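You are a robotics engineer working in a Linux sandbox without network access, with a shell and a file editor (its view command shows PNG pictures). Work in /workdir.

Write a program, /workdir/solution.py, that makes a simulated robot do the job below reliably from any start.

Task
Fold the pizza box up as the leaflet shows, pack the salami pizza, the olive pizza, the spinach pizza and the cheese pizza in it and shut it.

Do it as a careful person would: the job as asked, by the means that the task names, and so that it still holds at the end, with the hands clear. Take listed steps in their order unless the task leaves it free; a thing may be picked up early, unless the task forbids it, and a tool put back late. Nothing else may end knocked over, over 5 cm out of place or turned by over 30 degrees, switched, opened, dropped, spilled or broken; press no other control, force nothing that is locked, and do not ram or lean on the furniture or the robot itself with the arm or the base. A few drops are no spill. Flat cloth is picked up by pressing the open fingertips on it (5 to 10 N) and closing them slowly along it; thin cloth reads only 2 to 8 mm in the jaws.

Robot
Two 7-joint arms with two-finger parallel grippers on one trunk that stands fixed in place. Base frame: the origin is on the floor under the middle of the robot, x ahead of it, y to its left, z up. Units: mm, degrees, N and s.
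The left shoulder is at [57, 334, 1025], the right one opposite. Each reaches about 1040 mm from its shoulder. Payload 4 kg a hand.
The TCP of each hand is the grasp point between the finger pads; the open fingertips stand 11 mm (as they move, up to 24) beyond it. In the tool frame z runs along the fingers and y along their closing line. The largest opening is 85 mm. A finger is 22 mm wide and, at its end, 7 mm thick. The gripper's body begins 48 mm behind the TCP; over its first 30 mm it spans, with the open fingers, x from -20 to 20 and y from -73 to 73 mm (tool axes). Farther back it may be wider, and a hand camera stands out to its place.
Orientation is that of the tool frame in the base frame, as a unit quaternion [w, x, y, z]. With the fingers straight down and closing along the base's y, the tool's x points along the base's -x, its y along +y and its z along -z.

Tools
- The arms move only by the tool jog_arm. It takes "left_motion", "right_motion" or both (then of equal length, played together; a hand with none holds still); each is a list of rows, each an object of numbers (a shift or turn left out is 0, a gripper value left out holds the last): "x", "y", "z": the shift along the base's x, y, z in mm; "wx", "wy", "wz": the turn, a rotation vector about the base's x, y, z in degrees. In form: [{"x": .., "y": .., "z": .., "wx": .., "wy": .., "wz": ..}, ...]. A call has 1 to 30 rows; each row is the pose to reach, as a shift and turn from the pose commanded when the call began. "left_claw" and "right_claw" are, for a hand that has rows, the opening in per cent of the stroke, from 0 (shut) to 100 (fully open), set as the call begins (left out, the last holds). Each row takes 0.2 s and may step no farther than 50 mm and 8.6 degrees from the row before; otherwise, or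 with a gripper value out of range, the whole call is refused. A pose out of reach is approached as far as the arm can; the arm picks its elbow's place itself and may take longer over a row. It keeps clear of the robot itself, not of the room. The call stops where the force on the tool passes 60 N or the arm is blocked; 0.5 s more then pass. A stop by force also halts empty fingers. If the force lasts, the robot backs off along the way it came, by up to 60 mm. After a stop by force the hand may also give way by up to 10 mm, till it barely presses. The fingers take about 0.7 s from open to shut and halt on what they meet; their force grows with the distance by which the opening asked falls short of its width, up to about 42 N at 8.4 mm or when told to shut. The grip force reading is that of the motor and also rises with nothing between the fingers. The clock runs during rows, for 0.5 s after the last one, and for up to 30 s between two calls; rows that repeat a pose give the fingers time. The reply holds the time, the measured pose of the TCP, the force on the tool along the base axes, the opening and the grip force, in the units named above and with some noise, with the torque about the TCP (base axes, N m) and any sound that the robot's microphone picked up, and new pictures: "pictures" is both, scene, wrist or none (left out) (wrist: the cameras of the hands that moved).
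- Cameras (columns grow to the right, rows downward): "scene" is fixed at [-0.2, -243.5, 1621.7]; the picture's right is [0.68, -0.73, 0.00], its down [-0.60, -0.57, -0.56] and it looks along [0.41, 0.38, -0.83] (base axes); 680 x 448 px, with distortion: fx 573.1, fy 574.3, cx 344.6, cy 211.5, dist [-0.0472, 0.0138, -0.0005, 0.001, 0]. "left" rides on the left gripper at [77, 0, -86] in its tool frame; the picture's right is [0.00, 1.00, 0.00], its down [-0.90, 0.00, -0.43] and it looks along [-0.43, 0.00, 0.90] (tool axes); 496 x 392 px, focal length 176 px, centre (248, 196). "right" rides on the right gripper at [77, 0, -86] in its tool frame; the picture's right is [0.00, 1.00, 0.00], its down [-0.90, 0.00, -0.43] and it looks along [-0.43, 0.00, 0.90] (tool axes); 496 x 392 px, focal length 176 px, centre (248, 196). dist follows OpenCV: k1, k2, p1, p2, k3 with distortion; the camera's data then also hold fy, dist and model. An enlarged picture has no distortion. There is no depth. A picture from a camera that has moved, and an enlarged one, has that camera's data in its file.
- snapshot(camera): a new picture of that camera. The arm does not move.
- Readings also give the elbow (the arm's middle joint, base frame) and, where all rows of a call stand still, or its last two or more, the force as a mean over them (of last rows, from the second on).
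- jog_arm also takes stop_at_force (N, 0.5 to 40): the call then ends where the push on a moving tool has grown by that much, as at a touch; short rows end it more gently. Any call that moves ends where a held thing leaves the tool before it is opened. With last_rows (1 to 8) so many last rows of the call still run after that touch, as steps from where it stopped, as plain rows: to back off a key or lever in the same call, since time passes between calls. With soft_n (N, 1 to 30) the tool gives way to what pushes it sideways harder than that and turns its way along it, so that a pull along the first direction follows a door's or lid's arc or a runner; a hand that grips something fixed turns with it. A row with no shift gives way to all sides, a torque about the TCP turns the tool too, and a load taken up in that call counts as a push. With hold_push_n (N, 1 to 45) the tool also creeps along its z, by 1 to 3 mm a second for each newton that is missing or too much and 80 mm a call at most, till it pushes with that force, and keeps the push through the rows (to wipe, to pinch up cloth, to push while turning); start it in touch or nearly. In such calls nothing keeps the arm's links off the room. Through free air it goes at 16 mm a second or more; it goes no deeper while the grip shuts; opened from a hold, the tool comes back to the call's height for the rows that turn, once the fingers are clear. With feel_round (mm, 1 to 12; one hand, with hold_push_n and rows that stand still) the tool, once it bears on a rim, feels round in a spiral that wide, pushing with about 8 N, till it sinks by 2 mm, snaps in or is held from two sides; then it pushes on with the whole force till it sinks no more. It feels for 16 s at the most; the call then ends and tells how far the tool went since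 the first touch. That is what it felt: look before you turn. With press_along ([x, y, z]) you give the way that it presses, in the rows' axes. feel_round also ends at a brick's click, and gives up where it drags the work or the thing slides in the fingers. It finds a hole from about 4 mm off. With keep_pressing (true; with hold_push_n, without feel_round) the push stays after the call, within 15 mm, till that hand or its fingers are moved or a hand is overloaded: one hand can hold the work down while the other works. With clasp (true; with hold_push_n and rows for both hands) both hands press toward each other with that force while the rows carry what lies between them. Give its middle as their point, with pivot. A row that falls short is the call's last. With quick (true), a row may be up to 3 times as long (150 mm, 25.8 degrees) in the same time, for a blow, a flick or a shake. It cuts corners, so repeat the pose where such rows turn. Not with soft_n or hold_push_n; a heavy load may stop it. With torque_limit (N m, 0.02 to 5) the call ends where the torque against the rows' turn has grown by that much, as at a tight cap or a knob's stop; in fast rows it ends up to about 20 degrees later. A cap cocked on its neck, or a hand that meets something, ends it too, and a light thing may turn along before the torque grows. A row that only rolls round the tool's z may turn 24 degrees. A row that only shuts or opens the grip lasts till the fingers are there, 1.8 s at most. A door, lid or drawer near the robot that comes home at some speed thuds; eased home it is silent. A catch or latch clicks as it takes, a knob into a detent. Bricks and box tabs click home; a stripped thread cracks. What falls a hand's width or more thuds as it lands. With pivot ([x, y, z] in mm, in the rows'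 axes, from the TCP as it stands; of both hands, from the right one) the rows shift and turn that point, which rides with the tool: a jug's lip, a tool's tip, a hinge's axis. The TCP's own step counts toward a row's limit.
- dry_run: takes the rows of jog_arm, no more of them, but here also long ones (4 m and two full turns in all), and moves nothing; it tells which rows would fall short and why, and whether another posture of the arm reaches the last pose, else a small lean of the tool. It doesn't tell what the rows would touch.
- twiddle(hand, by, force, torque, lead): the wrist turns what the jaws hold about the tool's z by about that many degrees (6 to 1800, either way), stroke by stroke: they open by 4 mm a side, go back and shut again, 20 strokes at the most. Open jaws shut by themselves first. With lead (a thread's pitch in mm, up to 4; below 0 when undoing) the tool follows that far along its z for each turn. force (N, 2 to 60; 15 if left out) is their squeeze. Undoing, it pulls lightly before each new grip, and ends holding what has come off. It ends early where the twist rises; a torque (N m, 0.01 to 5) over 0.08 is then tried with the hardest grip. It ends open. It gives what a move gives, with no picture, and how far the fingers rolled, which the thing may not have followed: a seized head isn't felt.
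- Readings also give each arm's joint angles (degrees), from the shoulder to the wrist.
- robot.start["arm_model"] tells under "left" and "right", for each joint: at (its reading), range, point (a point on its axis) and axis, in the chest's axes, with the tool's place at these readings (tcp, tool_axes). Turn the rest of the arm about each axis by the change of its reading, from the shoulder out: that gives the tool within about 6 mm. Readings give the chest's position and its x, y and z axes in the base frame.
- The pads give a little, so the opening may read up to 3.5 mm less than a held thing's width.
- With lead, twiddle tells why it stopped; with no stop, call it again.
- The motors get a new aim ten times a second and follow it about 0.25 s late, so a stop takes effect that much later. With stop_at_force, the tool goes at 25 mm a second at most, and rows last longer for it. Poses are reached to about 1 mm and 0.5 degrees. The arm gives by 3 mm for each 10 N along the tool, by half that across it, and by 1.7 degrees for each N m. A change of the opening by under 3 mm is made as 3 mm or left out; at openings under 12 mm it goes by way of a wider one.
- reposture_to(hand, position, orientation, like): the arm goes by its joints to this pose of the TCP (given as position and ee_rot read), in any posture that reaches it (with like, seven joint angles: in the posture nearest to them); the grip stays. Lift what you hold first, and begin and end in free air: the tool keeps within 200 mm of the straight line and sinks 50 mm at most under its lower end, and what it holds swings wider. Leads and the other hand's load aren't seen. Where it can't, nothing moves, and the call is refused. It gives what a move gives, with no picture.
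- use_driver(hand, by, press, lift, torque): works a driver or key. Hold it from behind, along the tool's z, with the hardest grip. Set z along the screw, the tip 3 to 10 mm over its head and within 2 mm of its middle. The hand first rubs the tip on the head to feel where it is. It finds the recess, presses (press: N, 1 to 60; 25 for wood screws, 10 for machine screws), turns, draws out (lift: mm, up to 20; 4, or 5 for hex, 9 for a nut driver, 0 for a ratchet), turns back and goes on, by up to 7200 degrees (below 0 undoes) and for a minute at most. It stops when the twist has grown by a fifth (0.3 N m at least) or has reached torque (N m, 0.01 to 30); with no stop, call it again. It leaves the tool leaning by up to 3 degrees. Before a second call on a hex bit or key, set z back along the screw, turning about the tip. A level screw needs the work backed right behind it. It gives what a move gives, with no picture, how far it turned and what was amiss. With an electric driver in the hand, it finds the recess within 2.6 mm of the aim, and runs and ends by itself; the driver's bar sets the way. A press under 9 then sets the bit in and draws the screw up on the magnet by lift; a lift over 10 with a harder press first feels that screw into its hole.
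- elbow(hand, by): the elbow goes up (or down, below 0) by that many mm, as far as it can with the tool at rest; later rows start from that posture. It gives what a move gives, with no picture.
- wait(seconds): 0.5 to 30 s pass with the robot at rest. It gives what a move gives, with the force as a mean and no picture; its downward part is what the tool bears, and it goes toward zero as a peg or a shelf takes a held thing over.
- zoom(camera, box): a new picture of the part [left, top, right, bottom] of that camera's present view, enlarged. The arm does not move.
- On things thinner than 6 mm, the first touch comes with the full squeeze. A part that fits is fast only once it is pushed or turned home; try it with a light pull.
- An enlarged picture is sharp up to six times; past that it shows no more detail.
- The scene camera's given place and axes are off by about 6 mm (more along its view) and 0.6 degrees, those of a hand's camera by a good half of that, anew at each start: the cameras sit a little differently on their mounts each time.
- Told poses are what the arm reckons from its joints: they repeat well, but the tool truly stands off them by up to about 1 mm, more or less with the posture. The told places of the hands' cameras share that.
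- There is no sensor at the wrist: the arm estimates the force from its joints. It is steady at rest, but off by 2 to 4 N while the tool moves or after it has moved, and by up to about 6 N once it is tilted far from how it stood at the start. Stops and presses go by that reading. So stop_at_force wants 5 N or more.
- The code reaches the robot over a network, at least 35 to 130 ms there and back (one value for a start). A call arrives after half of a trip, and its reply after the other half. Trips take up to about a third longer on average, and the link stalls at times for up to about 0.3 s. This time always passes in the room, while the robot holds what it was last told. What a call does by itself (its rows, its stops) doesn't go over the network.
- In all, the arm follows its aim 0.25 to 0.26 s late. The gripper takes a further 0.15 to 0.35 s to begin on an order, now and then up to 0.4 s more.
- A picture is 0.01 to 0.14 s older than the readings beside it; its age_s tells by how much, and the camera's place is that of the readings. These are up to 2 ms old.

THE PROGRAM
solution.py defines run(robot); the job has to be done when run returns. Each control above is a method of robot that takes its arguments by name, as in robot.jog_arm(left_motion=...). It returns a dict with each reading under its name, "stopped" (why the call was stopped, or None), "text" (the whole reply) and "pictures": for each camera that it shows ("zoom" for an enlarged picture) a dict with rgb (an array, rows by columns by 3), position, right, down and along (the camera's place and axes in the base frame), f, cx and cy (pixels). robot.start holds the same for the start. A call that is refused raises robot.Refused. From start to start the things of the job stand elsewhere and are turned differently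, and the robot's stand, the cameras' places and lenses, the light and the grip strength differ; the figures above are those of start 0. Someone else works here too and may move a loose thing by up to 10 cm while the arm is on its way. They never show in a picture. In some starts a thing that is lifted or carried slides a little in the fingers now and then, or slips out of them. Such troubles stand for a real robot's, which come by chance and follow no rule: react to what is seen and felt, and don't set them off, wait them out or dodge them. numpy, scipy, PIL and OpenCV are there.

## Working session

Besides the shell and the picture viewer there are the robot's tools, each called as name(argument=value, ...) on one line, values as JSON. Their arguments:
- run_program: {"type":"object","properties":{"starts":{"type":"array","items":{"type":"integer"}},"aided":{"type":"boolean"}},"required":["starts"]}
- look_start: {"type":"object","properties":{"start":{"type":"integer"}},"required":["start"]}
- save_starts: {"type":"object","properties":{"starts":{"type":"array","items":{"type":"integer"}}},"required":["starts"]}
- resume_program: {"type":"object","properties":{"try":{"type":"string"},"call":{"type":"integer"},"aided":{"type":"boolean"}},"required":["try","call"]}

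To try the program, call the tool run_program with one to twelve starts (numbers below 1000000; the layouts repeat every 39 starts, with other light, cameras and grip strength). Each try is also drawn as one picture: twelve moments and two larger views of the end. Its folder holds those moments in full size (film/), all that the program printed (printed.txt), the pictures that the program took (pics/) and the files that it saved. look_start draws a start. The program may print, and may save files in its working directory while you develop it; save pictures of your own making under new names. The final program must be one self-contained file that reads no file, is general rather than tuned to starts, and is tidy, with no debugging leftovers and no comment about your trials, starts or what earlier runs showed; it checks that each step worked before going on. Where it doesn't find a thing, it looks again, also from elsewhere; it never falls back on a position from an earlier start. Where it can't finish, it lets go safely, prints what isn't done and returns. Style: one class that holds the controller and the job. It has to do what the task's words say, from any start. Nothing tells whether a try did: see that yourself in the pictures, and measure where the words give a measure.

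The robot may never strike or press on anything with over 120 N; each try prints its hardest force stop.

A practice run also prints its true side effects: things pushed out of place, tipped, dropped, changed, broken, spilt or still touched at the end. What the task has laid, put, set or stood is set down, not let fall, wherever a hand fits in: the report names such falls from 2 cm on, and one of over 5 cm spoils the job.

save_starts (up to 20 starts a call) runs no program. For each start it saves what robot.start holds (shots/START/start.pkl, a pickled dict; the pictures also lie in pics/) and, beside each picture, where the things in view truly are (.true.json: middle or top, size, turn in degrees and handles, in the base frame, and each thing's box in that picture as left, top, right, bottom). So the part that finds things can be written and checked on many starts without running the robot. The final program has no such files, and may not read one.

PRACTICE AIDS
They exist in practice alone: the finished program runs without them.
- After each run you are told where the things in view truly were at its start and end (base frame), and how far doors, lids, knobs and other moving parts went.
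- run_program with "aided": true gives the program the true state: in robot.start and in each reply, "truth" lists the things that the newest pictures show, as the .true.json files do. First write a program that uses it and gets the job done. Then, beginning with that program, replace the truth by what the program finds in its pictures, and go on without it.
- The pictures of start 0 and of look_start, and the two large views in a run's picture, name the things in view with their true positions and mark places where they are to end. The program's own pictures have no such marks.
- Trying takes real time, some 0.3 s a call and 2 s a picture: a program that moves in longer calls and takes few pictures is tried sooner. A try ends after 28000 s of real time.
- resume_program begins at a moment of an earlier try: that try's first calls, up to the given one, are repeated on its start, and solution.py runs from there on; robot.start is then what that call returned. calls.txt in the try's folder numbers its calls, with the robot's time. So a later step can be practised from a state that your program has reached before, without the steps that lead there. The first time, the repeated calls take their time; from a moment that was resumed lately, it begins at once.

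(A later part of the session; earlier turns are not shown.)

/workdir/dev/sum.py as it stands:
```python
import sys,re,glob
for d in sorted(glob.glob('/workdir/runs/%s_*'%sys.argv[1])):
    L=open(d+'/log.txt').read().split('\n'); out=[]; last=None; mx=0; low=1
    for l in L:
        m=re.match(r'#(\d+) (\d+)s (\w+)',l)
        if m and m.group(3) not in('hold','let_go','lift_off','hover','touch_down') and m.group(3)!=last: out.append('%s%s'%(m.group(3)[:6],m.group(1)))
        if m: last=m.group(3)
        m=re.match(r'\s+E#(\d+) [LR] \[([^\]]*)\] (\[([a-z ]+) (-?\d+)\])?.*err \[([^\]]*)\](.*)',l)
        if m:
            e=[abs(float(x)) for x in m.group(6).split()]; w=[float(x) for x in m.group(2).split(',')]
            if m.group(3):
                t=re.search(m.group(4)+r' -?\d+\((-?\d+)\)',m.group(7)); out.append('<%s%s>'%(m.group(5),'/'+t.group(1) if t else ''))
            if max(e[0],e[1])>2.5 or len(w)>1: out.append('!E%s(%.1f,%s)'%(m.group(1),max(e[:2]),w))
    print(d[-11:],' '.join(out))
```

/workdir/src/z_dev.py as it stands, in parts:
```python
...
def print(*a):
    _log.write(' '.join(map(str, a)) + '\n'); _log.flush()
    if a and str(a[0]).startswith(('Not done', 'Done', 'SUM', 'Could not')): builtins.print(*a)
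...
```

run_program(starts=[36,2,4,5,6,7,8,12,13,14], aided=true)

```text
start 36: the program ran to its end; ended at 815 s after 499 calls; force stops 0; side effects: none; picture: runs/055_start36/film.png
truly, at the start (base frame, mm): pizza box middle [567.0, 264.0, 741.0], turned 2.0 degrees; salami pizza middle [542.0, -86.0, 760.0], turned -84.0 degrees; pizza box inside top [566.0, 266.0, 743.0], turned 2.0 degrees; olive pizza middle [529.0, -3.0, 760.0], turned -82.0 degrees; spinach pizza middle [655.0, -68.0, 760.0], turned -80.0 degrees; cheese pizza middle [642.0, 15.0, 760.0], turned -78.0 degrees; pizza box left side middle [451.0, 259.0, 741.0], turned to 0.0 degrees (shut 90.0, open 0.0); pizza box back wall middle [562.0, 385.0, 741.0], turned to -0.0 degrees (shut 90.0, open 0.0); pizza box front wall middle [571.0, 143.0, 741.0], turned to -0.0 degrees (shut 90.0, open 0.0); pizza box left back ear middle [446.0, 380.0, 741.0], turned to 0.0 degrees (shut 90.0, open 0.0); pizza box left front ear middle [456.0, 137.0, 741.0], turned to -0.0 degrees (shut 90.0, open 0.0); pizza box right side middle [682.0, 269.0, 741.0], turned to 0.0 degrees (shut 90.0, open 0.0); pizza box wall top middle [573.0, 116.0, 741.0], turned to -0.0 degrees (shut 90.0, open 0.0); pizza box inner wall middle [574.0, 89.0, 741.0], turned to 0.0 degrees (shut 90.0, open 0.0); pizza box right back ear middle [677.0, 389.0, 741.0], turned to 0.0 degrees (shut 90.0, open 0.0); pizza box right front ear middle [687.0, 146.0, 741.0], turned to -0.0 degrees (shut 90.0, open 0.0)
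truly, at the end (base frame, mm): pizza box middle [489.0, 176.0, 741.0], turned 0.0 degrees; pizza box inside top [489.0, 178.0, 743.0], turned 0.0 degrees; olive pizza middle [523.0, 220.0, 753.0], turned -180.0 degrees; spinach pizza middle [453.0, 142.0, 753.0], turned -180.0 degrees; cheese pizza middle [522.0, 140.0, 753.0], turned -180.0 degrees; pizza box wall top middle [490.0, 83.0, 790.0], turned to 88.5 degrees (shut 90.0, open 0.0); pizza box front wall middle [490.0, 79.0, 766.0], turned to 89.4 degrees (shut 90.0, open 0.0); pizza box inner wall middle [489.0, 86.0, 766.0], turned to 90.7 degrees (shut 90.0, open 0.0); pizza box lid flap middle [489.0, 91.0, 763.0], turned to 85.3 degrees (shut 90.0, open 0.0); pizza box left side middle [397.0, 176.0, 766.0], turned to 89.6 degrees (shut 90.0, open 0.0); pizza box left lid wing middle [405.0, 180.0, 767.0], turned to 98.8 degrees (shut 90.0, open 0.0); pizza box lid middle [489.0, 183.0, 786.0], turned to 94.4 degrees (shut 90.0, open 0.0); serving board middle [592.0, -36.0, 745.0], turned -81.0 degrees; pizza box right lid wing middle [574.0, 181.0, 767.0], turned to 97.2 degrees (shut 90.0, open 0.0); pizza box back wall middle [488.0, 274.0, 766.0], turned to 87.7 degrees (shut 90.0, open 0.0); pizza box left back ear middle [424.0, 269.0, 766.0], turned to 90.9 degrees (shut 90.0, open 0.0)
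truly, parts that move: pizza box left side turns from 90 (shut) to 0 (open) degrees: 0 at the start, 0 to 144.5 on the way, 89.6 at the end; pizza box back wall turns from 90 (shut) to 0 (open) degrees: -0 at the start, -0.2 to 90.6 on the way, 87.7 at the end; pizza box front wall turns from 90 (shut) to 0 (open) degrees: -0 at the start, -0 to 90.5 on the way, 89.4 at the end; pizza box left back ear turns from 90 (shut) to 0 (open) degrees: 0 at the start, -23.5 to 172 on the way, 90.9 at the end; pizza box left front ear turns from 90 (shut) to 0 (open) degrees: -0 at the start, -23.6 to 172 on the way, 89.6 at the end; pizza box right side turns from 90 (shut) to 0 (open) degrees: 0 at the start, 0 to 142.7 on the way, 89.2 at the end; pizza box wall top turns from 90 (shut) to 0 (open) degrees: -0 at the start, -0.1 to 90 on the way, 88.5 at the end; pizza box inner wall turns from 90 (shut) to 0 (open) degrees: 0 at the start, 0 to 124.7 on the way, 90.7 at the end
Done: the box is folded, packed and shut.

start 2: the program ran to its end; ended at 777 s after 484 calls; force stops 0; side effects: none; picture: runs/055_start2/film.png
truly, at the start (base frame, mm): pizza box middle [365.0, 163.0, 741.0], turned -7.0 degrees; salami pizza middle [328.0, -239.0, 760.0], turned -93.0 degrees; pizza box inside top [365.0, 165.0, 743.0], turned -7.0 degrees; olive pizza middle [328.0, -155.0, 760.0], turned -91.0 degrees; spinach pizza middle [442.0, -240.0, 760.0], turned -89.0 degrees; cheese pizza middle [442.0, -156.0, 760.0], turned -87.0 degrees; leaflet middle [681.0, 230.0, 873.0], turned -90.0 degrees; pizza box right side middle [480.0, 149.0, 741.0], turned to 0.0 degrees (shut 90.0, open 0.0); pizza box right back ear middle [494.0, 268.0, 741.0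], turned to 0.0 degrees (shut 90.0, open 0.0); pizza box back wall middle [380.0, 283.0, 741.0], turned to -0.0 degrees (shut 90.0, open 0.0); green shaker lid middle [620.0, -150.0, 820.0], turned -90.0 degrees; pizza box right front ear middle [464.0, 27.0, 741.0], turned to -0.0 degrees (shut 90.0, open 0.0); serving board middle [385.0, -198.0, 745.0], turned -90.0 degrees; pizza box right lid wing middle [500.0, 388.0, 741.0], turned to 0.0 degrees (shut 90.0, open 0.0); pizza box front wall middle [350.0, 43.0, 741.0], turned to -0.0 degrees (shut 90.0, open 0.0); oregano shaker middle [620.0, -150.0, 776.0], turned -90.0 degrees
truly, at the end (base frame, mm): pizza box middle [356.0, 92.0, 741.0], turned -1.0 degrees; pizza box inside top [356.0, 93.0, 743.0], turned -1.0 degrees; cheese pizza middle [388.0, 55.0, 753.0], turned 179.0 degrees; pizza box wall top middle [354.0, -2.0, 790.0], turned to 89.5 degrees (shut 90.0, open 0.0); pizza box front wall middle [354.0, -5.0, 766.0], turned to 89.4 degrees (shut 90.0, open 0.0); pizza box inner wall middle [354.0, 2.0, 766.0], turned to 89.6 degrees (shut 90.0, open 0.0); pizza box lid flap middle [354.0, 6.0, 763.0], turned to 85.8 degrees (shut 90.0, open 0.0); pizza box left side middle [264.0, 94.0, 766.0], turned to 89.7 degrees (shut 90.0, open 0.0); pizza box left lid wing middle [272.0, 98.0, 767.0], turned to 99.2 degrees (shut 90.0, open 0.0); pizza box lid middle [356.0, 98.0, 786.0], turned to 94.1 degrees (shut 90.0, open 0.0); serving board middle [385.0, -198.0, 745.0], turned -90.0 degrees; pizza box right lid wing middle [441.0, 94.0, 767.0], turned to 96.1 degrees (shut 90.0, open 0.0); pizza box back wall middle [358.0, 189.0, 766.0], turned to 88.0 degrees (shut 90.0, open 0.0); pizza box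 left back ear middle [293.0, 184.0, 766.0], turned to 93.9 degrees (shut 90.0, open 0.0); pizza box right side middle [447.0, 90.0, 766.0], turned to 89.6 degrees (shut 90.0, open 0.0); pizza box right back ear middle [422.0, 183.0, 766.0], turned to 91.3 degrees (shut 90.0, open 0.0)
truly, parts that move: pizza box right side turns from 90 (shut) to 0 (open) degrees: 0 at the start, 0 to 142.4 on the way, 89.6 at the end; pizza box right back ear turns from 90 (shut) to 0 (open) degrees: 0 at the start, -17.7 to 172 on the way, 91.3 at the end; pizza box back wall turns from 90 (shut) to 0 (open) degrees: -0 at the start, -1.5 to 90.7 on the way, 88 at the end; pizza box right front ear turns from 90 (shut) to 0 (open) degrees: -0 at the start, -17.7 to 172 on the way, 89.6 at the end; pizza box right lid wing turns from 90 (shut) to 0 (open) degrees: 0 at the start, 0 to 163.2 on the way, 96.1 at the end; pizza box front wall turns from 90 (shut) to 0 (open) degrees: -0 at the start, -0.1 to 90.7 on the way, 89.4 at the end; pizza box left back ear turns from 90 (shut) to 0 (open) degrees: 0 at the start, -23.2 to 172 on the way, 93.9 at the end; pizza box lid turns from 90 (shut) to 0 (open) degrees: 0 at the start, -1.2 to 94.1 on the way, 94.1 at the end
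Done: the box is folded, packed and shut.

start 4: the program ran to its end; ended at 844 s after 540 calls; force stops 0; side effects: none; picture: runs/055_start4/film.png
truly, at the start (base frame, mm): pizza box middle [443.0, 247.0, 741.0], turned 16.0 degrees; salami pizza middle [367.0, -116.0, 760.0], turned -102.0 degrees; pizza box inside top [443.0, 249.0, 743.0], turned 16.0 degrees; olive pizza middle [380.0, -34.0, 760.0], turned -100.0 degrees; spinach pizza middle [479.0, -135.0, 760.0], turned -98.0 degrees; cheese pizza middle [493.0, -52.0, 760.0], turned -96.0 degrees; pizza box right back ear middle [521.0, 395.0, 741.0], turned to 0.0 degrees (shut 90.0, open 0.0); pizza box right side middle [554.0, 279.0, 741.0], turned to 0.0 degrees (shut 90.0, open 0.0); pizza box back wall middle [410.0, 363.0, 741.0], turned to -0.0 degrees (shut 90.0, open 0.0); pizza box right lid wing middle [478.0, 506.0, 741.0], turned to 0.0 degrees (shut 90.0, open 0.0); pizza box lid middle [377.0, 474.0, 741.0], turned to 0.0 degrees (shut 90.0, open 0.0); leaflet middle [762.0, 266.0, 873.0], turned -92.0 degrees; serving board middle [430.0, -84.0, 745.0], turned -99.0 degrees; pizza box right front ear middle [589.0, 162.0, 741.0], turned to -0.0 degrees (shut 90.0, open 0.0); pizza box left back ear middle [299.0, 330.0, 741.0], turned to 0.0 degrees (shut 90.0, open 0.0); pizza box left side middle [332.0, 214.0, 741.0], turned to 0.0 degrees (shut 90.0, open 0.0)
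truly, at the end (base frame, mm): pizza box middle [431.0, 137.0, 741.0], turned 2.0 degrees; pizza box inside top [431.0, 139.0, 743.0], turned 2.0 degrees; olive pizza middle [463.0, 180.0, 753.0], turned -177.0 degrees; cheese pizza middle [465.0, 104.0, 753.0], turned -178.0 degrees; pizza box wall top middle [435.0, 44.0, 790.0], turned to 88.9 degrees (shut 90.0, open 0.0); pizza box front wall middle [435.0, 40.0, 766.0], turned to 89.4 degrees (shut 90.0, open 0.0); pizza box inner wall middle [435.0, 48.0, 766.0], turned to 90.3 degrees (shut 90.0, open 0.0); pizza box lid flap middle [434.0, 52.0, 763.0], turned to 85.6 degrees (shut 90.0, open 0.0); serving board middle [430.0, -84.0, 745.0], turned -99.0 degrees; pizza box left side middle [339.0, 133.0, 766.0], turned to 89.5 degrees (shut 90.0, open 0.0); pizza box left lid wing middle [347.0, 138.0, 767.0], turned to 99.1 degrees (shut 90.0, open 0.0); pizza box lid middle [431.0, 144.0, 786.0], turned to 94.2 degrees (shut 90.0, open 0.0); pizza box right lid wing middle [515.0, 145.0, 767.0], turned to 97.2 degrees (shut 90.0, open 0.0); pizza box back wall middle [427.0, 235.0, 766.0], turned to 87.9 degrees (shut 90.0, open 0.0); pizza box right side middle [523.0, 141.0, 766.0], turned to 89.5 degrees (shut 90.0, open 0.0); pizza box left back ear middle [362.0, 228.0, 766.0], turned to 89.4 degrees (shut 90.0, open 0.0)
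truly, parts that move: pizza box right back ear turns from 90 (shut) to 0 (open) degrees: 0 at the start, -18 to 171.9 on the way, 92.2 at the end; pizza box right side turns from 90 (shut) to 0 (open) degrees: 0 at the start, 0 to 142.5 on the way, 89.5 at the end; pizza box back wall turns from 90 (shut) to 0 (open) degrees: -0 at the start, -0.1 to 90.6 on the way, 87.9 at the end; pizza box right lid wing turns from 90 (shut) to 0 (open) degrees: 0 at the start, 0 to 171 on the way, 97.2 at the end; pizza box lid turns from 90 (shut) to 0 (open) degrees: 0 at the start, -1.2 to 94.2 on the way, 94.2 at the end; pizza box right front ear turns from 90 (shut) to 0 (open) degrees: -0 at the start, -18.1 to 172 on the way, 89.6 at the end; pizza box left back ear turns from 90 (shut) to 0 (open) degrees: 0 at the start, -27.9 to 172 on the way, 89.4 at the end; pizza box left side turns from 90 (shut) to 0 (open) degrees: 0 at the start, 0 to 146.2 on the way, 89.5 at the end
Done: the box is folded, packed and shut.

start 5: the program ran to its end; ended at 791 s after 496 calls; force stops 0; side effects: none; picture: runs/055_start5/film.png
truly, at the start (base frame, mm): pizza box middle [383.0, 157.0, 741.0], turned 8.0 degrees; salami pizza middle [434.0, -181.0, 760.0], turned -94.0 degrees; pizza box inside top [383.0, 158.0, 743.0], turned 8.0 degrees; olive pizza middle [435.0, -97.0, 760.0], turned -92.0 degrees; spinach pizza middle [548.0, -183.0, 760.0], turned -90.0 degrees; cheese pizza middle [549.0, -99.0, 760.0], turned -88.0 degrees; green shaker lid middle [670.0, -100.0, 820.0], turned -90.0 degrees; serving board middle [491.0, -140.0, 745.0], turned -91.0 degrees; oregano shaker middle [670.0, -100.0, 776.0], turned -90.0 degrees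; pizza box right side middle [498.0, 172.0, 741.0], turned to 0.0 degrees (shut 90.0, open 0.0); leaflet middle [703.0, 313.0, 873.0], turned -84.0 degrees; pizza box right back ear middle [482.0, 291.0, 741.0], turned to 0.0 degrees (shut 90.0, open 0.0); pizza box right front ear middle [514.0, 51.0, 741.0], turned to -0.0 degrees (shut 90.0, open 0.0); pizza box back wall middle [367.0, 276.0, 741.0], turned to -0.0 degrees (shut 90.0, open 0.0); pizza box front wall middle [400.0, 37.0, 741.0], turned to -0.0 degrees (shut 90.0, open 0.0); pizza box right lid wing middle [456.0, 408.0, 741.0], turned to 0.0 degrees (shut 90.0, open 0.0)
truly, at the end (base frame, mm): pizza box middle [378.0, 89.0, 741.0], turned 2.0 degrees; pizza box inside top [378.0, 91.0, 743.0], turned 2.0 degrees; olive pizza middle [412.0, 133.0, 753.0], turned -178.0 degrees; spinach pizza middle [341.0, 53.0, 753.0], turned -178.0 degrees; cheese pizza middle [413.0, 54.0, 753.0], turned -178.0 degrees; pizza box wall top middle [380.0, -4.0, 790.0], turned to 89.4 degrees (shut 90.0, open 0.0); pizza box front wall middle [381.0, -8.0, 766.0], turned to 89.4 degrees (shut 90.0, open 0.0); pizza box inner wall middle [380.0, -1.0, 766.0], turned to 89.8 degrees (shut 90.0, open 0.0); pizza box lid flap middle [380.0, 4.0, 763.0], turned to 85.4 degrees (shut 90.0, open 0.0); pizza box left side middle [286.0, 86.0, 766.0], turned to 89.6 degrees (shut 90.0, open 0.0); pizza box left lid wing middle [294.0, 91.0, 767.0], turned to 99.1 degrees (shut 90.0, open 0.0); pizza box lid middle [377.0, 96.0, 786.0], turned to 94.3 degrees (shut 90.0, open 0.0); serving board middle [491.0, -140.0, 745.0], turned -91.0 degrees; pizza box back wall middle [375.0, 187.0, 766.0], turned to 87.7 degrees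 (shut 90.0, open 0.0); pizza box right lid wing middle [462.0, 96.0, 767.0], turned to 97.5 degrees (shut 90.0, open 0.0); pizza box left back ear middle [310.0, 179.0, 766.0], turned to 91.8 degrees (shut 90.0, open 0.0)
truly, parts that move: pizza box right side turns from 90 (shut) to 0 (open) degrees: 0 at the start, 0 to 144.8 on the way, 89.2 at the end; pizza box right back ear turns from 90 (shut) to 0 (open) degrees: 0 at the start, -24.2 to 172 on the way, 93.2 at the end; pizza box right front ear turns from 90 (shut) to 0 (open) degrees: -0 at the start, -24.2 to 172 on the way, 89.6 at the end; pizza box back wall turns from 90 (shut) to 0 (open) degrees: -0 at the start, -1.3 to 90.6 on the way, 87.7 at the end; pizza box front wall turns from 90 (shut) to 0 (open) degrees: -0 at the start, -0.1 to 90.5 on the way, 89.4 at the end; pizza box right lid wing turns from 90 (shut) to 0 (open) degrees: 0 at the start, 0 to 167.9 on the way, 97.5 at the end; pizza box left back ear turns from 90 (shut) to 0 (open) degrees: 0 at the start, -22.6 to 172 on the way, 91.8 at the end; pizza box lid turns from 90 (shut) to 0 (open) degrees: 0 at the start, -1.2 to 94.3 on the way, 94.3 at the end
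Done: the box is folded, packed and shut.

start 6: the program ran to its end; ended at 834 s after 521 calls; force stops 0; side effects: none; picture: runs/055_start6/film.png
truly, at the start (base frame, mm): pizza box middle [379.0, 279.0, 741.0], turned 17.0 degrees; salami pizza middle [352.0, -92.0, 760.0], turned -91.0 degrees; pizza box inside top [378.0, 281.0, 743.0], turned 17.0 degrees; olive pizza middle [349.0, -8.0, 760.0], turned -89.0 degrees; spinach pizza middle [466.0, -87.0, 760.0], turned -87.0 degrees; cheese pizza middle [463.0, -3.0, 760.0], turned -85.0 degrees; green shaker lid middle [670.0, 0.0, 820.0], turned -90.0 degrees; pizza box right back ear middle [455.0, 428.0, 741.0], turned to 0.0 degrees (shut 90.0, open 0.0); oregano shaker middle [670.0, 0.0, 776.0], turned -90.0 degrees; leaflet middle [717.0, 377.0, 873.0], turned -92.0 degrees; serving board middle [408.0, -48.0, 745.0], turned -88.0 degrees; pizza box right side middle [490.0, 313.0, 741.0], turned to 0.0 degrees (shut 90.0, open 0.0); pizza box right lid wing middle [411.0, 539.0, 741.0], turned to 0.0 degrees (shut 90.0, open 0.0); pizza box back wall middle [344.0, 395.0, 741.0], turned to -0.0 degrees (shut 90.0, open 0.0); pizza box lid middle [310.0, 506.0, 741.0], turned to -0.0 degrees (shut 90.0, open 0.0); pizza box inner wall middle [430.0, 112.0, 741.0], turned to 0.0 degrees (shut 90.0, open 0.0)
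truly, at the end (base frame, mm): pizza box middle [383.0, 162.0, 741.0], turned 1.0 degrees; pizza box inside top [383.0, 164.0, 743.0], turned 1.0 degrees; spinach pizza middle [345.0, 123.0, 753.0], turned -179.0 degrees; cheese pizza middle [417.0, 127.0, 753.0], turned -179.0 degrees; pizza box wall top middle [384.0, 69.0, 790.0], turned to 88.4 degrees (shut 90.0, open 0.0); pizza box front wall middle [384.0, 65.0, 766.0], turned to 89.4 degrees (shut 90.0, open 0.0); pizza box inner wall middle [384.0, 72.0, 766.0], turned to 90.8 degrees (shut 90.0, open 0.0); pizza box lid flap middle [384.0, 77.0, 763.0], turned to 85.3 degrees (shut 90.0, open 0.0); pizza box left side middle [291.0, 161.0, 766.0], turned to 89.6 degrees (shut 90.0, open 0.0); serving board middle [408.0, -48.0, 745.0], turned -88.0 degrees; pizza box left lid wing middle [298.0, 165.0, 767.0], turned to 98.8 degrees (shut 90.0, open 0.0); pizza box lid middle [382.0, 169.0, 786.0], turned to 94.4 degrees (shut 90.0, open 0.0); pizza box right lid wing middle [468.0, 168.0, 767.0], turned to 95.9 degrees (shut 90.0, open 0.0); pizza box back wall middle [381.0, 260.0, 766.0], turned to 87.6 degrees (shut 90.0, open 0.0); pizza box right side middle [474.0, 163.0, 766.0], turned to 89.6 degrees (shut 90.0, open 0.0); pizza box left back ear middle [317.0, 254.0, 766.0], turned to 90.6 degrees (shut 90.0, open 0.0)
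truly, parts that move: pizza box right back ear turns from 90 (shut) to 0 (open) degrees: 0 at the start, -14.7 to 172 on the way, 91.5 at the end; pizza box right side turns from 90 (shut) to 0 (open) degrees: 0 at the start, 0 to 141.6 on the way, 89.6 at the end; pizza box right lid wing turns from 90 (shut) to 0 (open) degrees: 0 at the start, 0 to 163 on the way, 95.9 at the end; pizza box back wall turns from 90 (shut) to 0 (open) degrees: -0 at the start, -0.2 to 90.6 on the way, 87.6 at the end; pizza box lid turns from 90 (shut) to 0 (open) degrees: -0 at the start, -1.1 to 94.4 on the way, 94.4 at the end; pizza box inner wall turns from 90 (shut) to 0 (open) degrees: 0 at the start, 0 to 127.6 on the way, 90.8 at the end; pizza box wall top turns from 90 (shut) to 0 (open) degrees: -0 at the start, -0 to 90 on the way, 88.4 at the end; pizza box left side turns from 90 (shut) to 0 (open) degrees: 0 at the start, 0 to 144.4 on the way, 89.6 at the end
Done: the box is folded, packed and shut.

start 7: the program ran to its end; ended at 802 s after 497 calls; force stops 0; side effects: none; picture: runs/055_start7/film.png
truly, at the start (base frame, mm): pizza box middle [351.0, 155.0, 741.0], turned 4.0 degrees; salami pizza middle [333.0, -238.0, 760.0], turned -86.0 degrees; pizza box inside top [351.0, 156.0, 743.0], turned 4.0 degrees; olive pizza middle [323.0, -154.0, 760.0], turned -84.0 degrees; spinach pizza middle [447.0, -224.0, 760.0], turned -82.0 degrees; cheese pizza middle [437.0, -141.0, 760.0], turned -80.0 degrees; pizza box front wall middle [359.0, 34.0, 741.0], turned to -0.0 degrees (shut 90.0, open 0.0); pizza box wall top middle [361.0, 7.0, 741.0], turned to -0.0 degrees (shut 90.0, open 0.0); pizza box inner wall middle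 [363.0, -20.0, 741.0], turned to 0.0 degrees (shut 90.0, open 0.0); pizza box right front ear middle [475.0, 40.0, 741.0], turned to -0.0 degrees (shut 90.0, open 0.0); pizza box left front ear middle [244.0, 25.0, 741.0], turned to -0.0 degrees (shut 90.0, open 0.0); green shaker lid middle [620.0, -150.0, 820.0], turned -90.0 degrees; pizza box right side middle [466.0, 163.0, 741.0], turned to 0.0 degrees (shut 90.0, open 0.0); pizza box left side middle [236.0, 147.0, 741.0], turned to 0.0 degrees (shut 90.0, open 0.0); oregano shaker middle [620.0, -150.0, 776.0], turned -90.0 degrees; serving board middle [385.0, -189.0, 745.0], turned -83.0 degrees
truly, at the end (base frame, mm): pizza box middle [346.0, 88.0, 741.0], turned 2.0 degrees; pizza box inside top [346.0, 90.0, 743.0], turned 2.0 degrees; spinach pizza middle [309.0, 53.0, 753.0], turned -178.0 degrees; cheese pizza middle [380.0, 54.0, 753.0], turned -178.0 degrees; pizza box wall top middle [349.0, -6.0, 790.0], turned to 89.3 degrees (shut 90.0, open 0.0); pizza box front wall middle [349.0, -9.0, 766.0], turned to 89.4 degrees (shut 90.0, open 0.0); pizza box inner wall middle [349.0, -2.0, 766.0], turned to 89.9 degrees (shut 90.0, open 0.0); pizza box lid flap middle [348.0, 3.0, 763.0], turned to 85.7 degrees (shut 90.0, open 0.0); pizza box left side middle [254.0, 85.0, 766.0], turned to 89.7 degrees (shut 90.0, open 0.0); pizza box left lid wing middle [261.0, 89.0, 767.0], turned to 98.5 degrees (shut 90.0, open 0.0); pizza box lid middle [346.0, 95.0, 786.0], turned to 94.1 degrees (shut 90.0, open 0.0); serving board middle [385.0, -189.0, 745.0], turned -83.0 degrees; pizza box right lid wing middle [431.0, 95.0, 767.0], turned to 95.8 degrees (shut 90.0, open 0.0); pizza box back wall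 middle [343.0, 185.0, 766.0], turned to 88.0 degrees (shut 90.0, open 0.0); pizza box left back ear middle [278.0, 177.0, 766.0], turned to 93.6 degrees (shut 90.0, open 0.0); pizza box right side middle [437.0, 91.0, 766.0], turned to 89.6 degrees (shut 90.0, open 0.0)
truly, parts that move: pizza box front wall turns from 90 (shut) to 0 (open) degrees: -0 at the start, -0.2 to 90.5 on the way, 89.4 at the end; pizza box wall top turns from 90 (shut) to 0 (open) degrees: -0 at the start, -0.1 to 90.8 on the way, 89.3 at the end; pizza box inner wall turns from 90 (shut) to 0 (open) degrees: 0 at the start, 0 to 124.6 on the way, 89.9 at the end; pizza box right front ear turns from 90 (shut) to 0 (open) degrees: -0 at the start, -14.6 to 172 on the way, 89.6 at the end; pizza box left front ear turns from 90 (shut) to 0 (open) degrees: -0 at the start, -20.6 to 171.2 on the way, 89.6 at the end; pizza box right side turns from 90 (shut) to 0 (open) degrees: 0 at the start, 0 to 141.5 on the way, 89.6 at the end; pizza box left side turns from 90 (shut) to 0 (open) degrees: 0 at the start, 0 to 143.4 on the way, 89.7 at the end; pizza box back wall turns from 90 (shut) to 0 (open) degrees: -0 at the start, -1.8 to 90.7 on the way, 88 at the end
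Done: the box is folded, packed and shut.

start 8: the program ran to its end; ended at 831 s after 509 calls; force stops 0; side effects: none; picture: runs/055_start8/film.png
truly, at the start (base frame, mm): pizza box middle [515.0, 131.0, 741.0], turned -1.0 degrees; salami pizza middle [476.0, -257.0, 760.0], turned -87.0 degrees; pizza box inside top [515.0, 133.0, 743.0], turned -1.0 degrees; olive pizza middle [467.0, -173.0, 760.0], turned -85.0 degrees; spinach pizza middle [590.0, -244.0, 760.0], turned -83.0 degrees; cheese pizza middle [580.0, -161.0, 760.0], turned -81.0 degrees; serving board middle [528.0, -209.0, 745.0], turned -84.0 degrees; pizza box left side middle [399.0, 133.0, 741.0], turned to 0.0 degrees (shut 90.0, open 0.0); pizza box left front ear middle [397.0, 11.0, 741.0], turned to -0.0 degrees (shut 90.0, open 0.0); green shaker lid middle [770.0, -200.0, 820.0], turned -90.0 degrees; pizza box front wall middle [513.0, 10.0, 741.0], turned to -0.0 degrees (shut 90.0, open 0.0); pizza box wall top middle [512.0, -17.0, 741.0], turned to -0.0 degrees (shut 90.0, open 0.0); pizza box inner wall middle [512.0, -44.0, 741.0], turned to 0.0 degrees (shut 90.0, open 0.0); pizza box left back ear middle [402.0, 253.0, 741.0], turned to 0.0 degrees (shut 90.0, open 0.0); pizza box back wall middle [517.0, 252.0, 741.0], turned to -0.0 degrees (shut 90.0, open 0.0); oregano shaker middle [770.0, -200.0, 776.0], turned -90.0 degrees
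truly, at the end (base frame, mm): pizza box middle [482.0, 92.0, 741.0], turned 2.0 degrees; pizza box inside top [482.0, 94.0, 743.0], turned 2.0 degrees; cheese pizza middle [518.0, 59.0, 753.0], turned -178.0 degrees; pizza box wall top middle [485.0, -1.0, 790.0], turned to 88.7 degrees (shut 90.0, open 0.0); pizza box front wall middle [486.0, -5.0, 766.0], turned to 89.4 degrees (shut 90.0, open 0.0); pizza box inner wall middle [485.0, 2.0, 766.0], turned to 90.4 degrees (shut 90.0, open 0.0); pizza box lid flap middle [485.0, 7.0, 763.0], turned to 85.6 degrees (shut 90.0, open 0.0); pizza box left side middle [390.0, 88.0, 766.0], turned to 89.7 degrees (shut 90.0, open 0.0); pizza box left lid wing middle [398.0, 93.0, 767.0], turned to 98.8 degrees (shut 90.0, open 0.0); pizza box lid middle [481.0, 99.0, 786.0], turned to 94.2 degrees (shut 90.0, open 0.0); serving board middle [528.0, -209.0, 745.0], turned -84.0 degrees; pizza box back wall middle [478.0, 189.0, 766.0], turned to 87.9 degrees (shut 90.0, open 0.0); pizza box right lid wing middle [567.0, 100.0, 767.0], turned to 93.7 degrees (shut 90.0, open 0.0); pizza box left back ear middle [414.0, 181.0, 766.0], turned to 93.1 degrees (shut 90.0, open 0.0); pizza box right side middle [573.0, 96.0, 766.0], turned to 89.6 degrees (shut 90.0, open 0.0); pizza box right back ear middle [543.0, 187.0, 766.0], turned to 90.7 degrees (shut 90.0, open 0.0)
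truly, parts that move: pizza box left side turns from 90 (shut) to 0 (open) degrees: 0 at the start, 0 to 145.3 on the way, 89.7 at the end; pizza box left front ear turns from 90 (shut) to 0 (open) degrees: -0 at the start, -25.7 to 172 on the way, 89.6 at the end; pizza box front wall turns from 90 (shut) to 0 (open) degrees: -0 at the start, -0.1 to 90.5 on the way, 89.4 at the end; pizza box wall top turns from 90 (shut) to 0 (open) degrees: -0 at the start, -0.1 to 90.2 on the way, 88.7 at the end; pizza box inner wall turns from 90 (shut) to 0 (open) degrees: 0 at the start, 0 to 123.6 on the way, 90.4 at the end; pizza box left back ear turns from 90 (shut) to 0 (open) degrees: 0 at the start, -25.7 to 172 on the way, 93.1 at the end; pizza box back wall turns from 90 (shut) to 0 (open) degrees: -0 at the start, -1 to 90.7 on the way, 87.9 at the end; pizza box left lid wing turns from 90 (shut) to 0 (open) degrees: 0 at the start, 0 to 172 on the way, 98.8 at the end
Done: the box is folded, packed and shut.

start 12: the program ran to its end; ended at 793 s after 515 calls; force stops 0; side effects: none; picture: runs/055_start12/film.png
truly, at the start (base frame, mm): pizza box middle [373.0, 186.0, 741.0], turned 14.0 degrees; salami pizza middle [365.0, -147.0, 760.0], turned -91.0 degrees; pizza box inside top [373.0, 188.0, 743.0], turned 14.0 degrees; olive pizza middle [363.0, -63.0, 760.0], turned -89.0 degrees; spinach pizza middle [479.0, -144.0, 760.0], turned -87.0 degrees; cheese pizza middle [477.0, -60.0, 760.0], turned -85.0 degrees; pizza box right side middle [485.0, 214.0, 741.0], turned to 0.0 degrees (shut 90.0, open 0.0); pizza box right front ear middle [514.0, 95.0, 741.0], turned to -0.0 degrees (shut 90.0, open 0.0); pizza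 box right back ear middle [457.0, 331.0, 741.0], turned to 0.0 degrees (shut 90.0, open 0.0); leaflet middle [700.0, 359.0, 873.0], turned -83.0 degrees; pizza box front wall middle [402.0, 69.0, 741.0], turned to -0.0 degrees (shut 90.0, open 0.0); pizza box wall top middle [408.0, 43.0, 741.0], turned to -0.0 degrees (shut 90.0, open 0.0); pizza box back wall middle [344.0, 304.0, 741.0], turned to -0.0 degrees (shut 90.0, open 0.0); pizza box inner wall middle [415.0, 16.0, 741.0], turned to 0.0 degrees (shut 90.0, open 0.0); serving board middle [421.0, -103.0, 745.0], turned -88.0 degrees; green shaker lid middle [670.0, -50.0, 820.0], turned -90.0 degrees
truly, at the end (base frame, mm): pizza box middle [383.0, 104.0, 741.0], turned 2.0 degrees; pizza box inside top [383.0, 106.0, 743.0], turned 2.0 degrees; spinach pizza middle [345.0, 66.0, 753.0], turned -178.0 degrees; cheese pizza middle [418.0, 69.0, 753.0], turned -178.0 degrees; pizza box wall top middle [386.0, 11.0, 790.0], turned to 88.6 degrees (shut 90.0, open 0.0); pizza box front wall middle [386.0, 7.0, 766.0], turned to 89.4 degrees (shut 90.0, open 0.0); pizza box inner wall middle [386.0, 14.0, 766.0], turned to 90.6 degrees (shut 90.0, open 0.0); pizza box lid flap middle [386.0, 19.0, 763.0], turned to 85.2 degrees (shut 90.0, open 0.0); pizza box left side middle [291.0, 101.0, 766.0], turned to 89.6 degrees (shut 90.0, open 0.0); pizza box left lid wing middle [298.0, 106.0, 767.0], turned to 98.2 degrees (shut 90.0, open 0.0); serving board middle [421.0, -103.0, 745.0], turned -88.0 degrees; pizza box lid middle [383.0, 111.0, 786.0], turned to 94.5 degrees (shut 90.0, open 0.0); pizza box right lid wing middle [468.0, 111.0, 767.0], turned to 95.5 degrees (shut 90.0, open 0.0); pizza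 box back wall middle [380.0, 202.0, 766.0], turned to 87.6 degrees (shut 90.0, open 0.0); pizza box left back ear middle [315.0, 195.0, 766.0], turned to 89.7 degrees (shut 90.0, open 0.0); pizza box right side middle [474.0, 107.0, 766.0], turned to 89.6 degrees (shut 90.0, open 0.0)
truly, parts that move: pizza box right side turns from 90 (shut) to 0 (open) degrees: 0 at the start, 0 to 141.6 on the way, 89.6 at the end; pizza box right front ear turns from 90 (shut) to 0 (open) degrees: -0 at the start, -14.8 to 172 on the way, 89.6 at the end; pizza box right back ear turns from 90 (shut) to 0 (open) degrees: 0 at the start, -14.8 to 172 on the way, 91.7 at the end; pizza box front wall turns from 90 (shut) to 0 (open) degrees: -0 at the start, -0 to 90.7 on the way, 89.4 at the end; pizza box wall top turns from 90 (shut) to 0 (open) degrees: -0 at the start, -0 to 90.2 on the way, 88.6 at the end; pizza box back wall turns from 90 (shut) to 0 (open) degrees: -0 at the start, -1.6 to 90.6 on the way, 87.6 at the end; pizza box inner wall turns from 90 (shut) to 0 (open) degrees: 0 at the start, 0 to 124.3 on the way, 90.6 at the end; pizza box left back ear turns from 90 (shut) to 0 (open) degrees: 0 at the start, -22.8 to 172 on the way, 89.7 at the end
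Done: the box is folded, packed and shut.

start 13: the program ran to its end; ended at 841 s after 552 calls; force stops 0; side effects: none; picture: runs/055_start13/film.png
truly, at the start (base frame, mm): pizza box middle [414.0, 259.0, 741.0], turned 9.0 degrees; salami pizza middle [432.0, -132.0, 760.0], turned -91.0 degrees; pizza box inside top [414.0, 261.0, 743.0], turned 9.0 degrees; olive pizza middle [430.0, -48.0, 760.0], turned -89.0 degrees; spinach pizza middle [546.0, -128.0, 760.0], turned -87.0 degrees; cheese pizza middle [544.0, -44.0, 760.0], turned -85.0 degrees; green shaker lid middle [670.0, -50.0, 820.0], turned -90.0 degrees; pizza box right side middle [528.0, 276.0, 741.0], turned to 0.0 degrees (shut 90.0, open 0.0); serving board middle [488.0, -88.0, 745.0], turned -88.0 degrees; pizza box back wall middle [396.0, 378.0, 741.0], turned to -0.0 degrees (shut 90.0, open 0.0); pizza box right back ear middle [510.0, 395.0, 741.0], turned to 0.0 degrees (shut 90.0, open 0.0); oregano shaker middle [670.0, -50.0, 776.0], turned -90.0 degrees; pizza box front wall middle [432.0, 139.0, 741.0], turned to -0.0 degrees (shut 90.0, open 0.0); leaflet middle [715.0, 271.0, 873.0], turned -92.0 degrees; pizza box right front ear middle [546.0, 155.0, 741.0], turned to -0.0 degrees (shut 90.0, open 0.0); pizza box left side middle [299.0, 242.0, 741.0], turned to 0.0 degrees (shut 90.0, open 0.0)
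truly, at the end (base frame, mm): pizza box middle [378.0, 117.0, 741.0], turned 2.0 degrees; salami pizza middle [341.0, 158.0, 753.0], turned -178.0 degrees; pizza box inside top [378.0, 119.0, 743.0], turned 2.0 degrees; olive pizza middle [410.0, 161.0, 753.0], turned -178.0 degrees; spinach pizza middle [341.0, 81.0, 753.0], turned -178.0 degrees; cheese pizza middle [412.0, 80.0, 753.0], turned -178.0 degrees; pizza box wall top middle [381.0, 24.0, 790.0], turned to 89.2 degrees (shut 90.0, open 0.0); pizza box front wall middle [382.0, 21.0, 766.0], turned to 89.4 degrees (shut 90.0, open 0.0); pizza box lid flap middle [381.0, 32.0, 768.0], turned to 87.7 degrees (shut 90.0, open 0.0); pizza box inner wall middle [381.0, 28.0, 766.0], turned to 90.0 degrees (shut 90.0, open 0.0); pizza box left lid wing middle [293.0, 117.0, 770.0], turned to 95.9 degrees (shut 90.0, open 0.0); pizza box left side middle [286.0, 114.0, 766.0], turned to 89.2 degrees (shut 90.0, open 0.0); pizza box lid middle [378.0, 124.0, 789.0], turned to 92.1 degrees (shut 90.0, open 0.0); serving board middle [488.0, -88.0, 745.0], turned -88.0 degrees; pizza box right lid wing middle [462.0, 124.0, 770.0], turned to 97.5 degrees (shut 90.0, open 0.0); pizza box back wall middle [374.0, 215.0, 766.0], turned to 88.3 degrees (shut 90.0, open 0.0)
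truly, parts that move: pizza box right side turns from 90 (shut) to 0 (open) degrees: 0 at the start, 0 to 142.5 on the way, 89.2 at the end; pizza box back wall turns from 90 (shut) to 0 (open) degrees: -0 at the start, -0.8 to 90.6 on the way, 88.3 at the end; pizza box right back ear turns from 90 (shut) to 0 (open) degrees: 0 at the start, -18.1 to 172 on the way, 92.6 at the end; pizza box front wall turns from 90 (shut) to 0 (open) degrees: -0 at the start, -0 to 90.5 on the way, 89.4 at the end; pizza box right front ear turns from 90 (shut) to 0 (open) degrees: -0 at the start, -18.1 to 172 on the way, 89.6 at the end; pizza box left side turns from 90 (shut) to 0 (open) degrees: 0 at the start, 0 to 142.4 on the way, 89.2 at the end; pizza box left back ear turns from 90 (shut) to 0 (open) degrees: 0 at the start, -17.6 to 172 on the way, 92.7 at the end; pizza box inner wall turns from 90 (shut) to 0 (open) degrees: 0 at the start, 0 to 123.4 on the way, 90 at the end
Done: the box is folded, packed and shut.

start 14: the program ran to its end; ended at 804 s after 521 calls; force stops 0; side effects: none; picture: runs/055_start14/film.png
truly, at the start (base frame, mm): pizza box middle [352.0, 228.0, 741.0], turned 10.0 degrees; salami pizza middle [348.0, -132.0, 760.0], turned -93.0 degrees; pizza box inside top [351.0, 229.0, 743.0], turned 10.0 degrees; olive pizza middle [348.0, -48.0, 760.0], turned -91.0 degrees; spinach pizza middle [462.0, -132.0, 760.0], turned -89.0 degrees; cheese pizza middle [462.0, -48.0, 760.0], turned -87.0 degrees; leaflet middle [652.0, 371.0, 873.0], turned -85.0 degrees; green shaker lid middle [620.0, -50.0, 820.0], turned -90.0 degrees; serving board middle [405.0, -90.0, 745.0], turned -90.0 degrees; pizza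 box right side middle [466.0, 248.0, 741.0], turned to 0.0 degrees (shut 90.0, open 0.0); pizza box right back ear middle [444.0, 366.0, 741.0], turned to 0.0 degrees (shut 90.0, open 0.0); oregano shaker middle [620.0, -50.0, 776.0], turned -90.0 degrees; pizza box back wall middle [330.0, 346.0, 741.0], turned to -0.0 degrees (shut 90.0, open 0.0); pizza box right front ear middle [487.0, 128.0, 741.0], turned to -0.0 degrees (shut 90.0, open 0.0); pizza box right lid wing middle [413.0, 482.0, 741.0], turned to 0.0 degrees (shut 90.0, open 0.0); pizza box inner wall middle [383.0, 55.0, 741.0], turned to 0.0 degrees (shut 90.0, open 0.0)
truly, at the end (base frame, mm): pizza box middle [354.0, 123.0, 741.0], turned 0.0 degrees; pizza box inside top [354.0, 125.0, 743.0], turned 0.0 degrees; spinach pizza middle [319.0, 88.0, 753.0], turned 180.0 degrees; cheese pizza middle [392.0, 87.0, 753.0], turned 180.0 degrees; pizza box wall top middle [353.0, 30.0, 790.0], turned to 88.6 degrees (shut 90.0, open 0.0); pizza box front wall middle [353.0, 27.0, 766.0], turned to 89.4 degrees (shut 90.0, open 0.0); pizza box inner wall middle [353.0, 34.0, 766.0], turned to 90.6 degrees (shut 90.0, open 0.0); pizza box lid flap middle [353.0, 38.0, 763.0], turned to 85.2 degrees (shut 90.0, open 0.0); pizza box left side middle [262.0, 124.0, 766.0], turned to 89.5 degrees (shut 90.0, open 0.0); pizza box left lid wing middle [269.0, 128.0, 767.0], turned to 98.5 degrees (shut 90.0, open 0.0); pizza box lid middle [354.0, 130.0, 786.0], turned to 94.5 degrees (shut 90.0, open 0.0); serving board middle [405.0, -90.0, 745.0], turned -90.0 degrees; pizza box right lid wing middle [438.0, 127.0, 767.0], turned to 96.8 degrees (shut 90.0, open 0.0); pizza box back wall middle [354.0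, 221.0, 766.0], turned to 87.6 degrees (shut 90.0, open 0.0); pizza box left back ear middle [290.0, 217.0, 766.0], turned to 89.7 degrees (shut 90.0, open 0.0); pizza box right side middle [445.0, 123.0, 766.0], turned to 89.5 degrees (shut 90.0, open 0.0)
truly, parts that move: pizza box right side turns from 90 (shut) to 0 (open) degrees: 0 at the start, 0 to 141.8 on the way, 89.5 at the end; pizza box right back ear turns from 90 (shut) to 0 (open) degrees: 0 at the start, -15.8 to 172 on the way, 92.5 at the end; pizza box back wall turns from 90 (shut) to 0 (open) degrees: -0 at the start, -0.5 to 90.6 on the way, 87.6 at the end; pizza box right front ear turns from 90 (shut) to 0 (open) degrees: -0 at the start, -15.9 to 172 on the way, 89.6 at the end; pizza box right lid wing turns from 90 (shut) to 0 (open) degrees: 0 at the start, 0 to 166.1 on the way, 96.8 at the end; pizza box inner wall turns from 90 (shut) to 0 (open) degrees: 0 at the start, 0 to 124.9 on the way, 90.6 at the end; pizza box left side turns from 90 (shut) to 0 (open) degrees: 0 at the start, 0 to 144.3 on the way, 89.5 at the end; pizza box left back ear turns from 90 (shut) to 0 (open) degrees: 0 at the start, -22.8 to 172 on the way, 89.7 at the end
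Done: the box is folded, packed and shut.
```

```bash
cd /workdir && cp -r src src_055; for d in runs/055_*; do echo "$d: $(grep -c 'H#.*None' $d/log.txt) lost; $(grep -c 'C None' $d/log.txt) Cnone; seeks $(grep -c 'P#' $d/log.txt); $(grep -h 'Could not\|REFUSED' $d/log.txt | head -3) LID $(grep -h LID $d/log.txt | tr -d '\n')"; done; grep -h "P#" runs/055_*/log.txt | python3 -c "
import sys,re,numpy as np
a=[];bad=[]
for l in sys.stdin:
    for m in re.finditer(r'(\w+)(\(![^)]*\))? \[([^\]]*)\]',l):
        v=[float(x) for x in m.group(3).split()]; a.append(v)
        if m.group(2): bad.append(m.group(0))
a=np.array(a); print(len(a),np.percentile(np.abs(a),[50,95,100],axis=0).round(1),bad)
"; grep -h "H#" runs/055_*/log.txt | awk '{print $NF}' | sort -n | uniq -c | tr '\n' ' '; python3 dev/sum.py 055 | sed -E 's/ (see_pi|pick|descen|lift|set_in|releas|in_slo|lower)[0-9]+//g' | cut -c1-520
```

```text
runs/055_start12: 0 lost; 0 Cnone; seeks 4;  LID    LID True
runs/055_start13: 1 lost; 2 Cnone; seeks 5;  LID    LID True
runs/055_start14: 1 lost; 1 Cnone; seeks 5;  LID    LID True
runs/055_start2: 0 lost; 1 Cnone; seeks 4;  LID    LID True
runs/055_start36: 0 lost; 1 Cnone; seeks 4;  LID    LID True
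runs/055_start4: 2 lost; 2 Cnone; seeks 6;  LID    LID True
runs/055_start5: 0 lost; 0 Cnone; seeks 4;  LID    LID True
runs/055_start6: 0 lost; 1 Cnone; seeks 5;  LID    LID True
runs/055_start7: 0 lost; 0 Cnone; seeks 4;  LID    LID True
runs/055_start8: 0 lost; 0 Cnone; seeks 4;  LID    LID True
109 [[ 0.5  0.4  0.8  0.5  0.8  6.8  0. ]
 [ 1.3  1.1  2.1  1.   3.   9.5  0. ]
 [ 1.6  1.5  2.5  1.2  6.8 11.2  9. ]] []
      4 0.1       2 0.2       2 0.3       1 0.5       3 0.6      12 0.7       9 0.8      17 0.9      22 1.0      12 1.1      15 1.2       7 1.3       6 1.4       3 1.5       4 1.6       4 1.7       1 1.8       1 1.9 055_start12 take_p1 find_b6 survey10 slide22 slide34 fold47 <-0> lift_e50 fold59 <24> bend_o62 fold70 <86> !E81(1.3,[0.0, 0.0, 0.0, 0.0, 0.91]) fold87 <-0> lift_e90 fold99 <25> bend_o102 fold110 <84> <85> tuck_e116 <84> <86> tuck_e127 <84> <84> tuck_e146 <85> <84> tuck_e157 <84> <3/0> lift_e176 <34/32> roll_f185 latch_193 <90> slide211 slide223 fold235 <-0> lift_e238 fold247 <23> bend_o250 fold258 <101/96> fold264 <-1> lift_e267 fold276 <26> bend_o279 fold285 <56> fold299 <-1> lift_e302 fold311 <25> bend_o314 fold3
055_start13 take_p1 find_b6 survey10 slide22 slide34 slide46 fold59 <-1> lift_e62 fold71 <26/24> bend_o74 fold82 <86> !E90(0.5,[0.0, 0.0, 0.84, 0.0]) fold96 <-0> lift_e99 fold108 <25> bend_o111 fold119 <85> <85> tuck_e125 <84> <85> tuck_e136 <84> <84> tuck_e155 <86> <84> tuck_e166 <84> <3/0> lift_e185 <35/32> roll_f194 latch_201 <90> slide219 slide231 fold244 <1> lift_e247 fold256 <25> bend_o259 fold267 <122/102> fold273 <0> lift_e276 fold285 <27> bend_o288 fold294 <57> fold308 <0> lift_e311 fold320 <27/24> bend_o3
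055_start14 take_p1 find_b6 survey10 slide22 slide34 fold47 <0> lift_e50 fold59 <25> bend_o62 fold70 <86> fold84 <-1> lift_e87 fold96 <25> bend_o99 fold107 <84> <85> tuck_e113 <85> <86> tuck_e124 <82> <82> tuck_e143 <84> <85> tuck_e154 <85> <7/0> lift_e173 <34/31> roll_f182 latch_190 <89> slide208 fold221 <-0> lift_e224 fold233 <25> bend_o236 fold244 <117/98> fold250 <-0> lift_e253 fold262 <27> bend_o265 fold271 <56> fold285 <0> lift_e288 fold297 <25> bend_o300 fold308 <100> raise_322 <0> raise_332 <10> raise_342 <
/055_start2 take_p1 find_b6 survey10 slide22 fold35 <1> lift_e38 fold47 <24> bend_o50 fold58 <86> fold72 <-2> lift_e75 fold84 <25> bend_o87 fold95 <84> !E97(1.6,[0.65, 0.0, 0.0, 0.0]) <86> tuck_e101 <85> <87> tuck_e120 <77> <77> tuck_e131 <85> <85> tuck_e142 <84> <5/0> lift_e160 <35/28> roll_f169 latch_175 <90> slide193 fold206 <0> lift_e209 fold218 <24> bend_o221 fold229 <100/96> fold235 <-1> lift_e238 fold247 <27> bend_o250 fold256 <57/55> fold270 <1> lift_e273 fold282 <26> bend_o285 fold293 <100> raise_307 <-0> 
055_start36 take_p1 find_b6 survey10 slide22 slide34 fold47 <1> lift_e50 fold59 <25> bend_o62 fold70 <86> fold84 <-2> lift_e87 fold96 <26> bend_o99 fold107 <84> <86> tuck_e113 <84> <87> tuck_e124 <83> <84> tuck_e143 <85> <83> tuck_e154 <84> <3/0> lift_e173 <31> roll_f182 latch_189 <90> slide207 fold220 <1> lift_e223 fold232 <25> bend_o235 fold243 <121/102> fold249 <0> lift_e252 fold261 <27> bend_o264 fold270 <58> fold284 <-0> lift_e287 fold296 <25> bend_o299 fold307 <100> raise_321 <0> raise_331 <11> raise_341 <39/
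/055_start4 take_p1 find_b6 survey10 slide22 fold35 <1> lift_e38 fold47 <24> bend_o50 fold58 <87> fold72 <-0> lift_e75 fold84 <26> bend_o87 fold95 <84> <86> tuck_e101 <85> <88> tuck_e112 <82> <82> tuck_e131 <86> !E138(4.0,[0.86]) <84> tuck_e142 <81> <5/0> lift_e161 <34/27> roll_f170 latch_176 <90> slide195 slide207 fold219 <1> lift_e222 fold231 <27/24> bend_o234 fold242 <109/101> fold248 <-1> lift_e251 fold260 <27> bend_o263 fold269 <56> fold283 <0> lift_e286 fold295 <24> bend_o298 fold306 <96/99> raise_320 <-0> ra
/055_start5 take_p1 find_b6 survey10 slide22 fold35 <1> lift_e38 fold47 <24> bend_o50 fold58 <85> fold72 <-0> lift_e75 fold84 <28/25> bend_o87 fold95 <85> !E97(0.8,[0.64, 0.0, 0.64, 0.0]) <87> tuck_e101 <84> <86> tuck_e120 <77> <77> tuck_e131 <85> <84> tuck_e142 <83> <4/0> lift_e160 <35/30> roll_f169 latch_175 <90> slide193 slide205 fold218 <1> lift_e221 fold230 <25> bend_o233 fold241 <113/99> fold247 <2> lift_e250 fold259 <26> bend_o262 fold268 <56> fold282 <2> lift_e285 fold294 <24/22> bend_o297 fold305 <96/99> r
/055_start6 take_p1 find_b6 survey10 slide22 slide34 fold47 <1> lift_e50 fold59 <23> bend_o62 fold70 <85> fold84 <-0> lift_e87 fold96 <24> bend_o99 fold107 <84> <86> tuck_e113 <85> <86> tuck_e124 <83> <83> tuck_e143 <84> <85> tuck_e154 <83> <6/0> lift_e172 <32/28> roll_f181 latch_188 <92/89> slide206 slide218 fold231 <-0> lift_e234 fold243 <20/17> bend_o246 fold254 <121/96> fold260 <-1> lift_e263 fold272 <26> bend_o275 fold281 <57> fold295 <1> lift_e298 fold307 <26> bend_o310 fold318 <121/99> raise_332 <-0> raise_3
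/055_start7 take_p1 find_b6 survey10 slide22 fold35 <0> lift_e38 fold47 <25> bend_o50 fold58 <86> fold72 <-0> lift_e75 fold84 <26> bend_o87 fold95 <84> <86> tuck_e101 <85> <86> tuck_e120 <77> <77> tuck_e131 <84> <84> tuck_e142 <84> <2/0> lift_e160 <35/31> roll_f169 latch_176 <90> slide195 slide206 fold219 <0> lift_e222 fold231 <26> bend_o234 fold242 <101/96> fold248 <1> lift_e251 fold260 <26/24> bend_o263 fold269 <57> fold283 <1> lift_e286 fold295 <26> bend_o298 fold306 <96/99> raise_320 <-0> raise_330 <11> raise_3
/055_start8 take_p1 find_b6 survey10 slide22 slide34 fold47 <2> lift_e50 fold59 <23> bend_o62 fold70 <85> fold84 <0> lift_e87 fold96 <25> bend_o99 fold107 <83> <86/84> tuck_e113 <82> <87> tuck_e132 <77> <77> tuck_e143 <85> <82> tuck_e154 <84> <-1> lift_e172 <36> roll_f181 latch_189 <89> slide207 slide218 fold231 <-0> lift_e234 fold243 <25> bend_o246 fold254 <93> fold260 <-0> !E262(3.3,[0.95]) lift_e263 fold272 <30/26> !E274(2.6,[0.96]) bend_o275 fold281 <59/56> fold295 <6/0> lift_e298 fold307 <19> bend_o310 fold318
```

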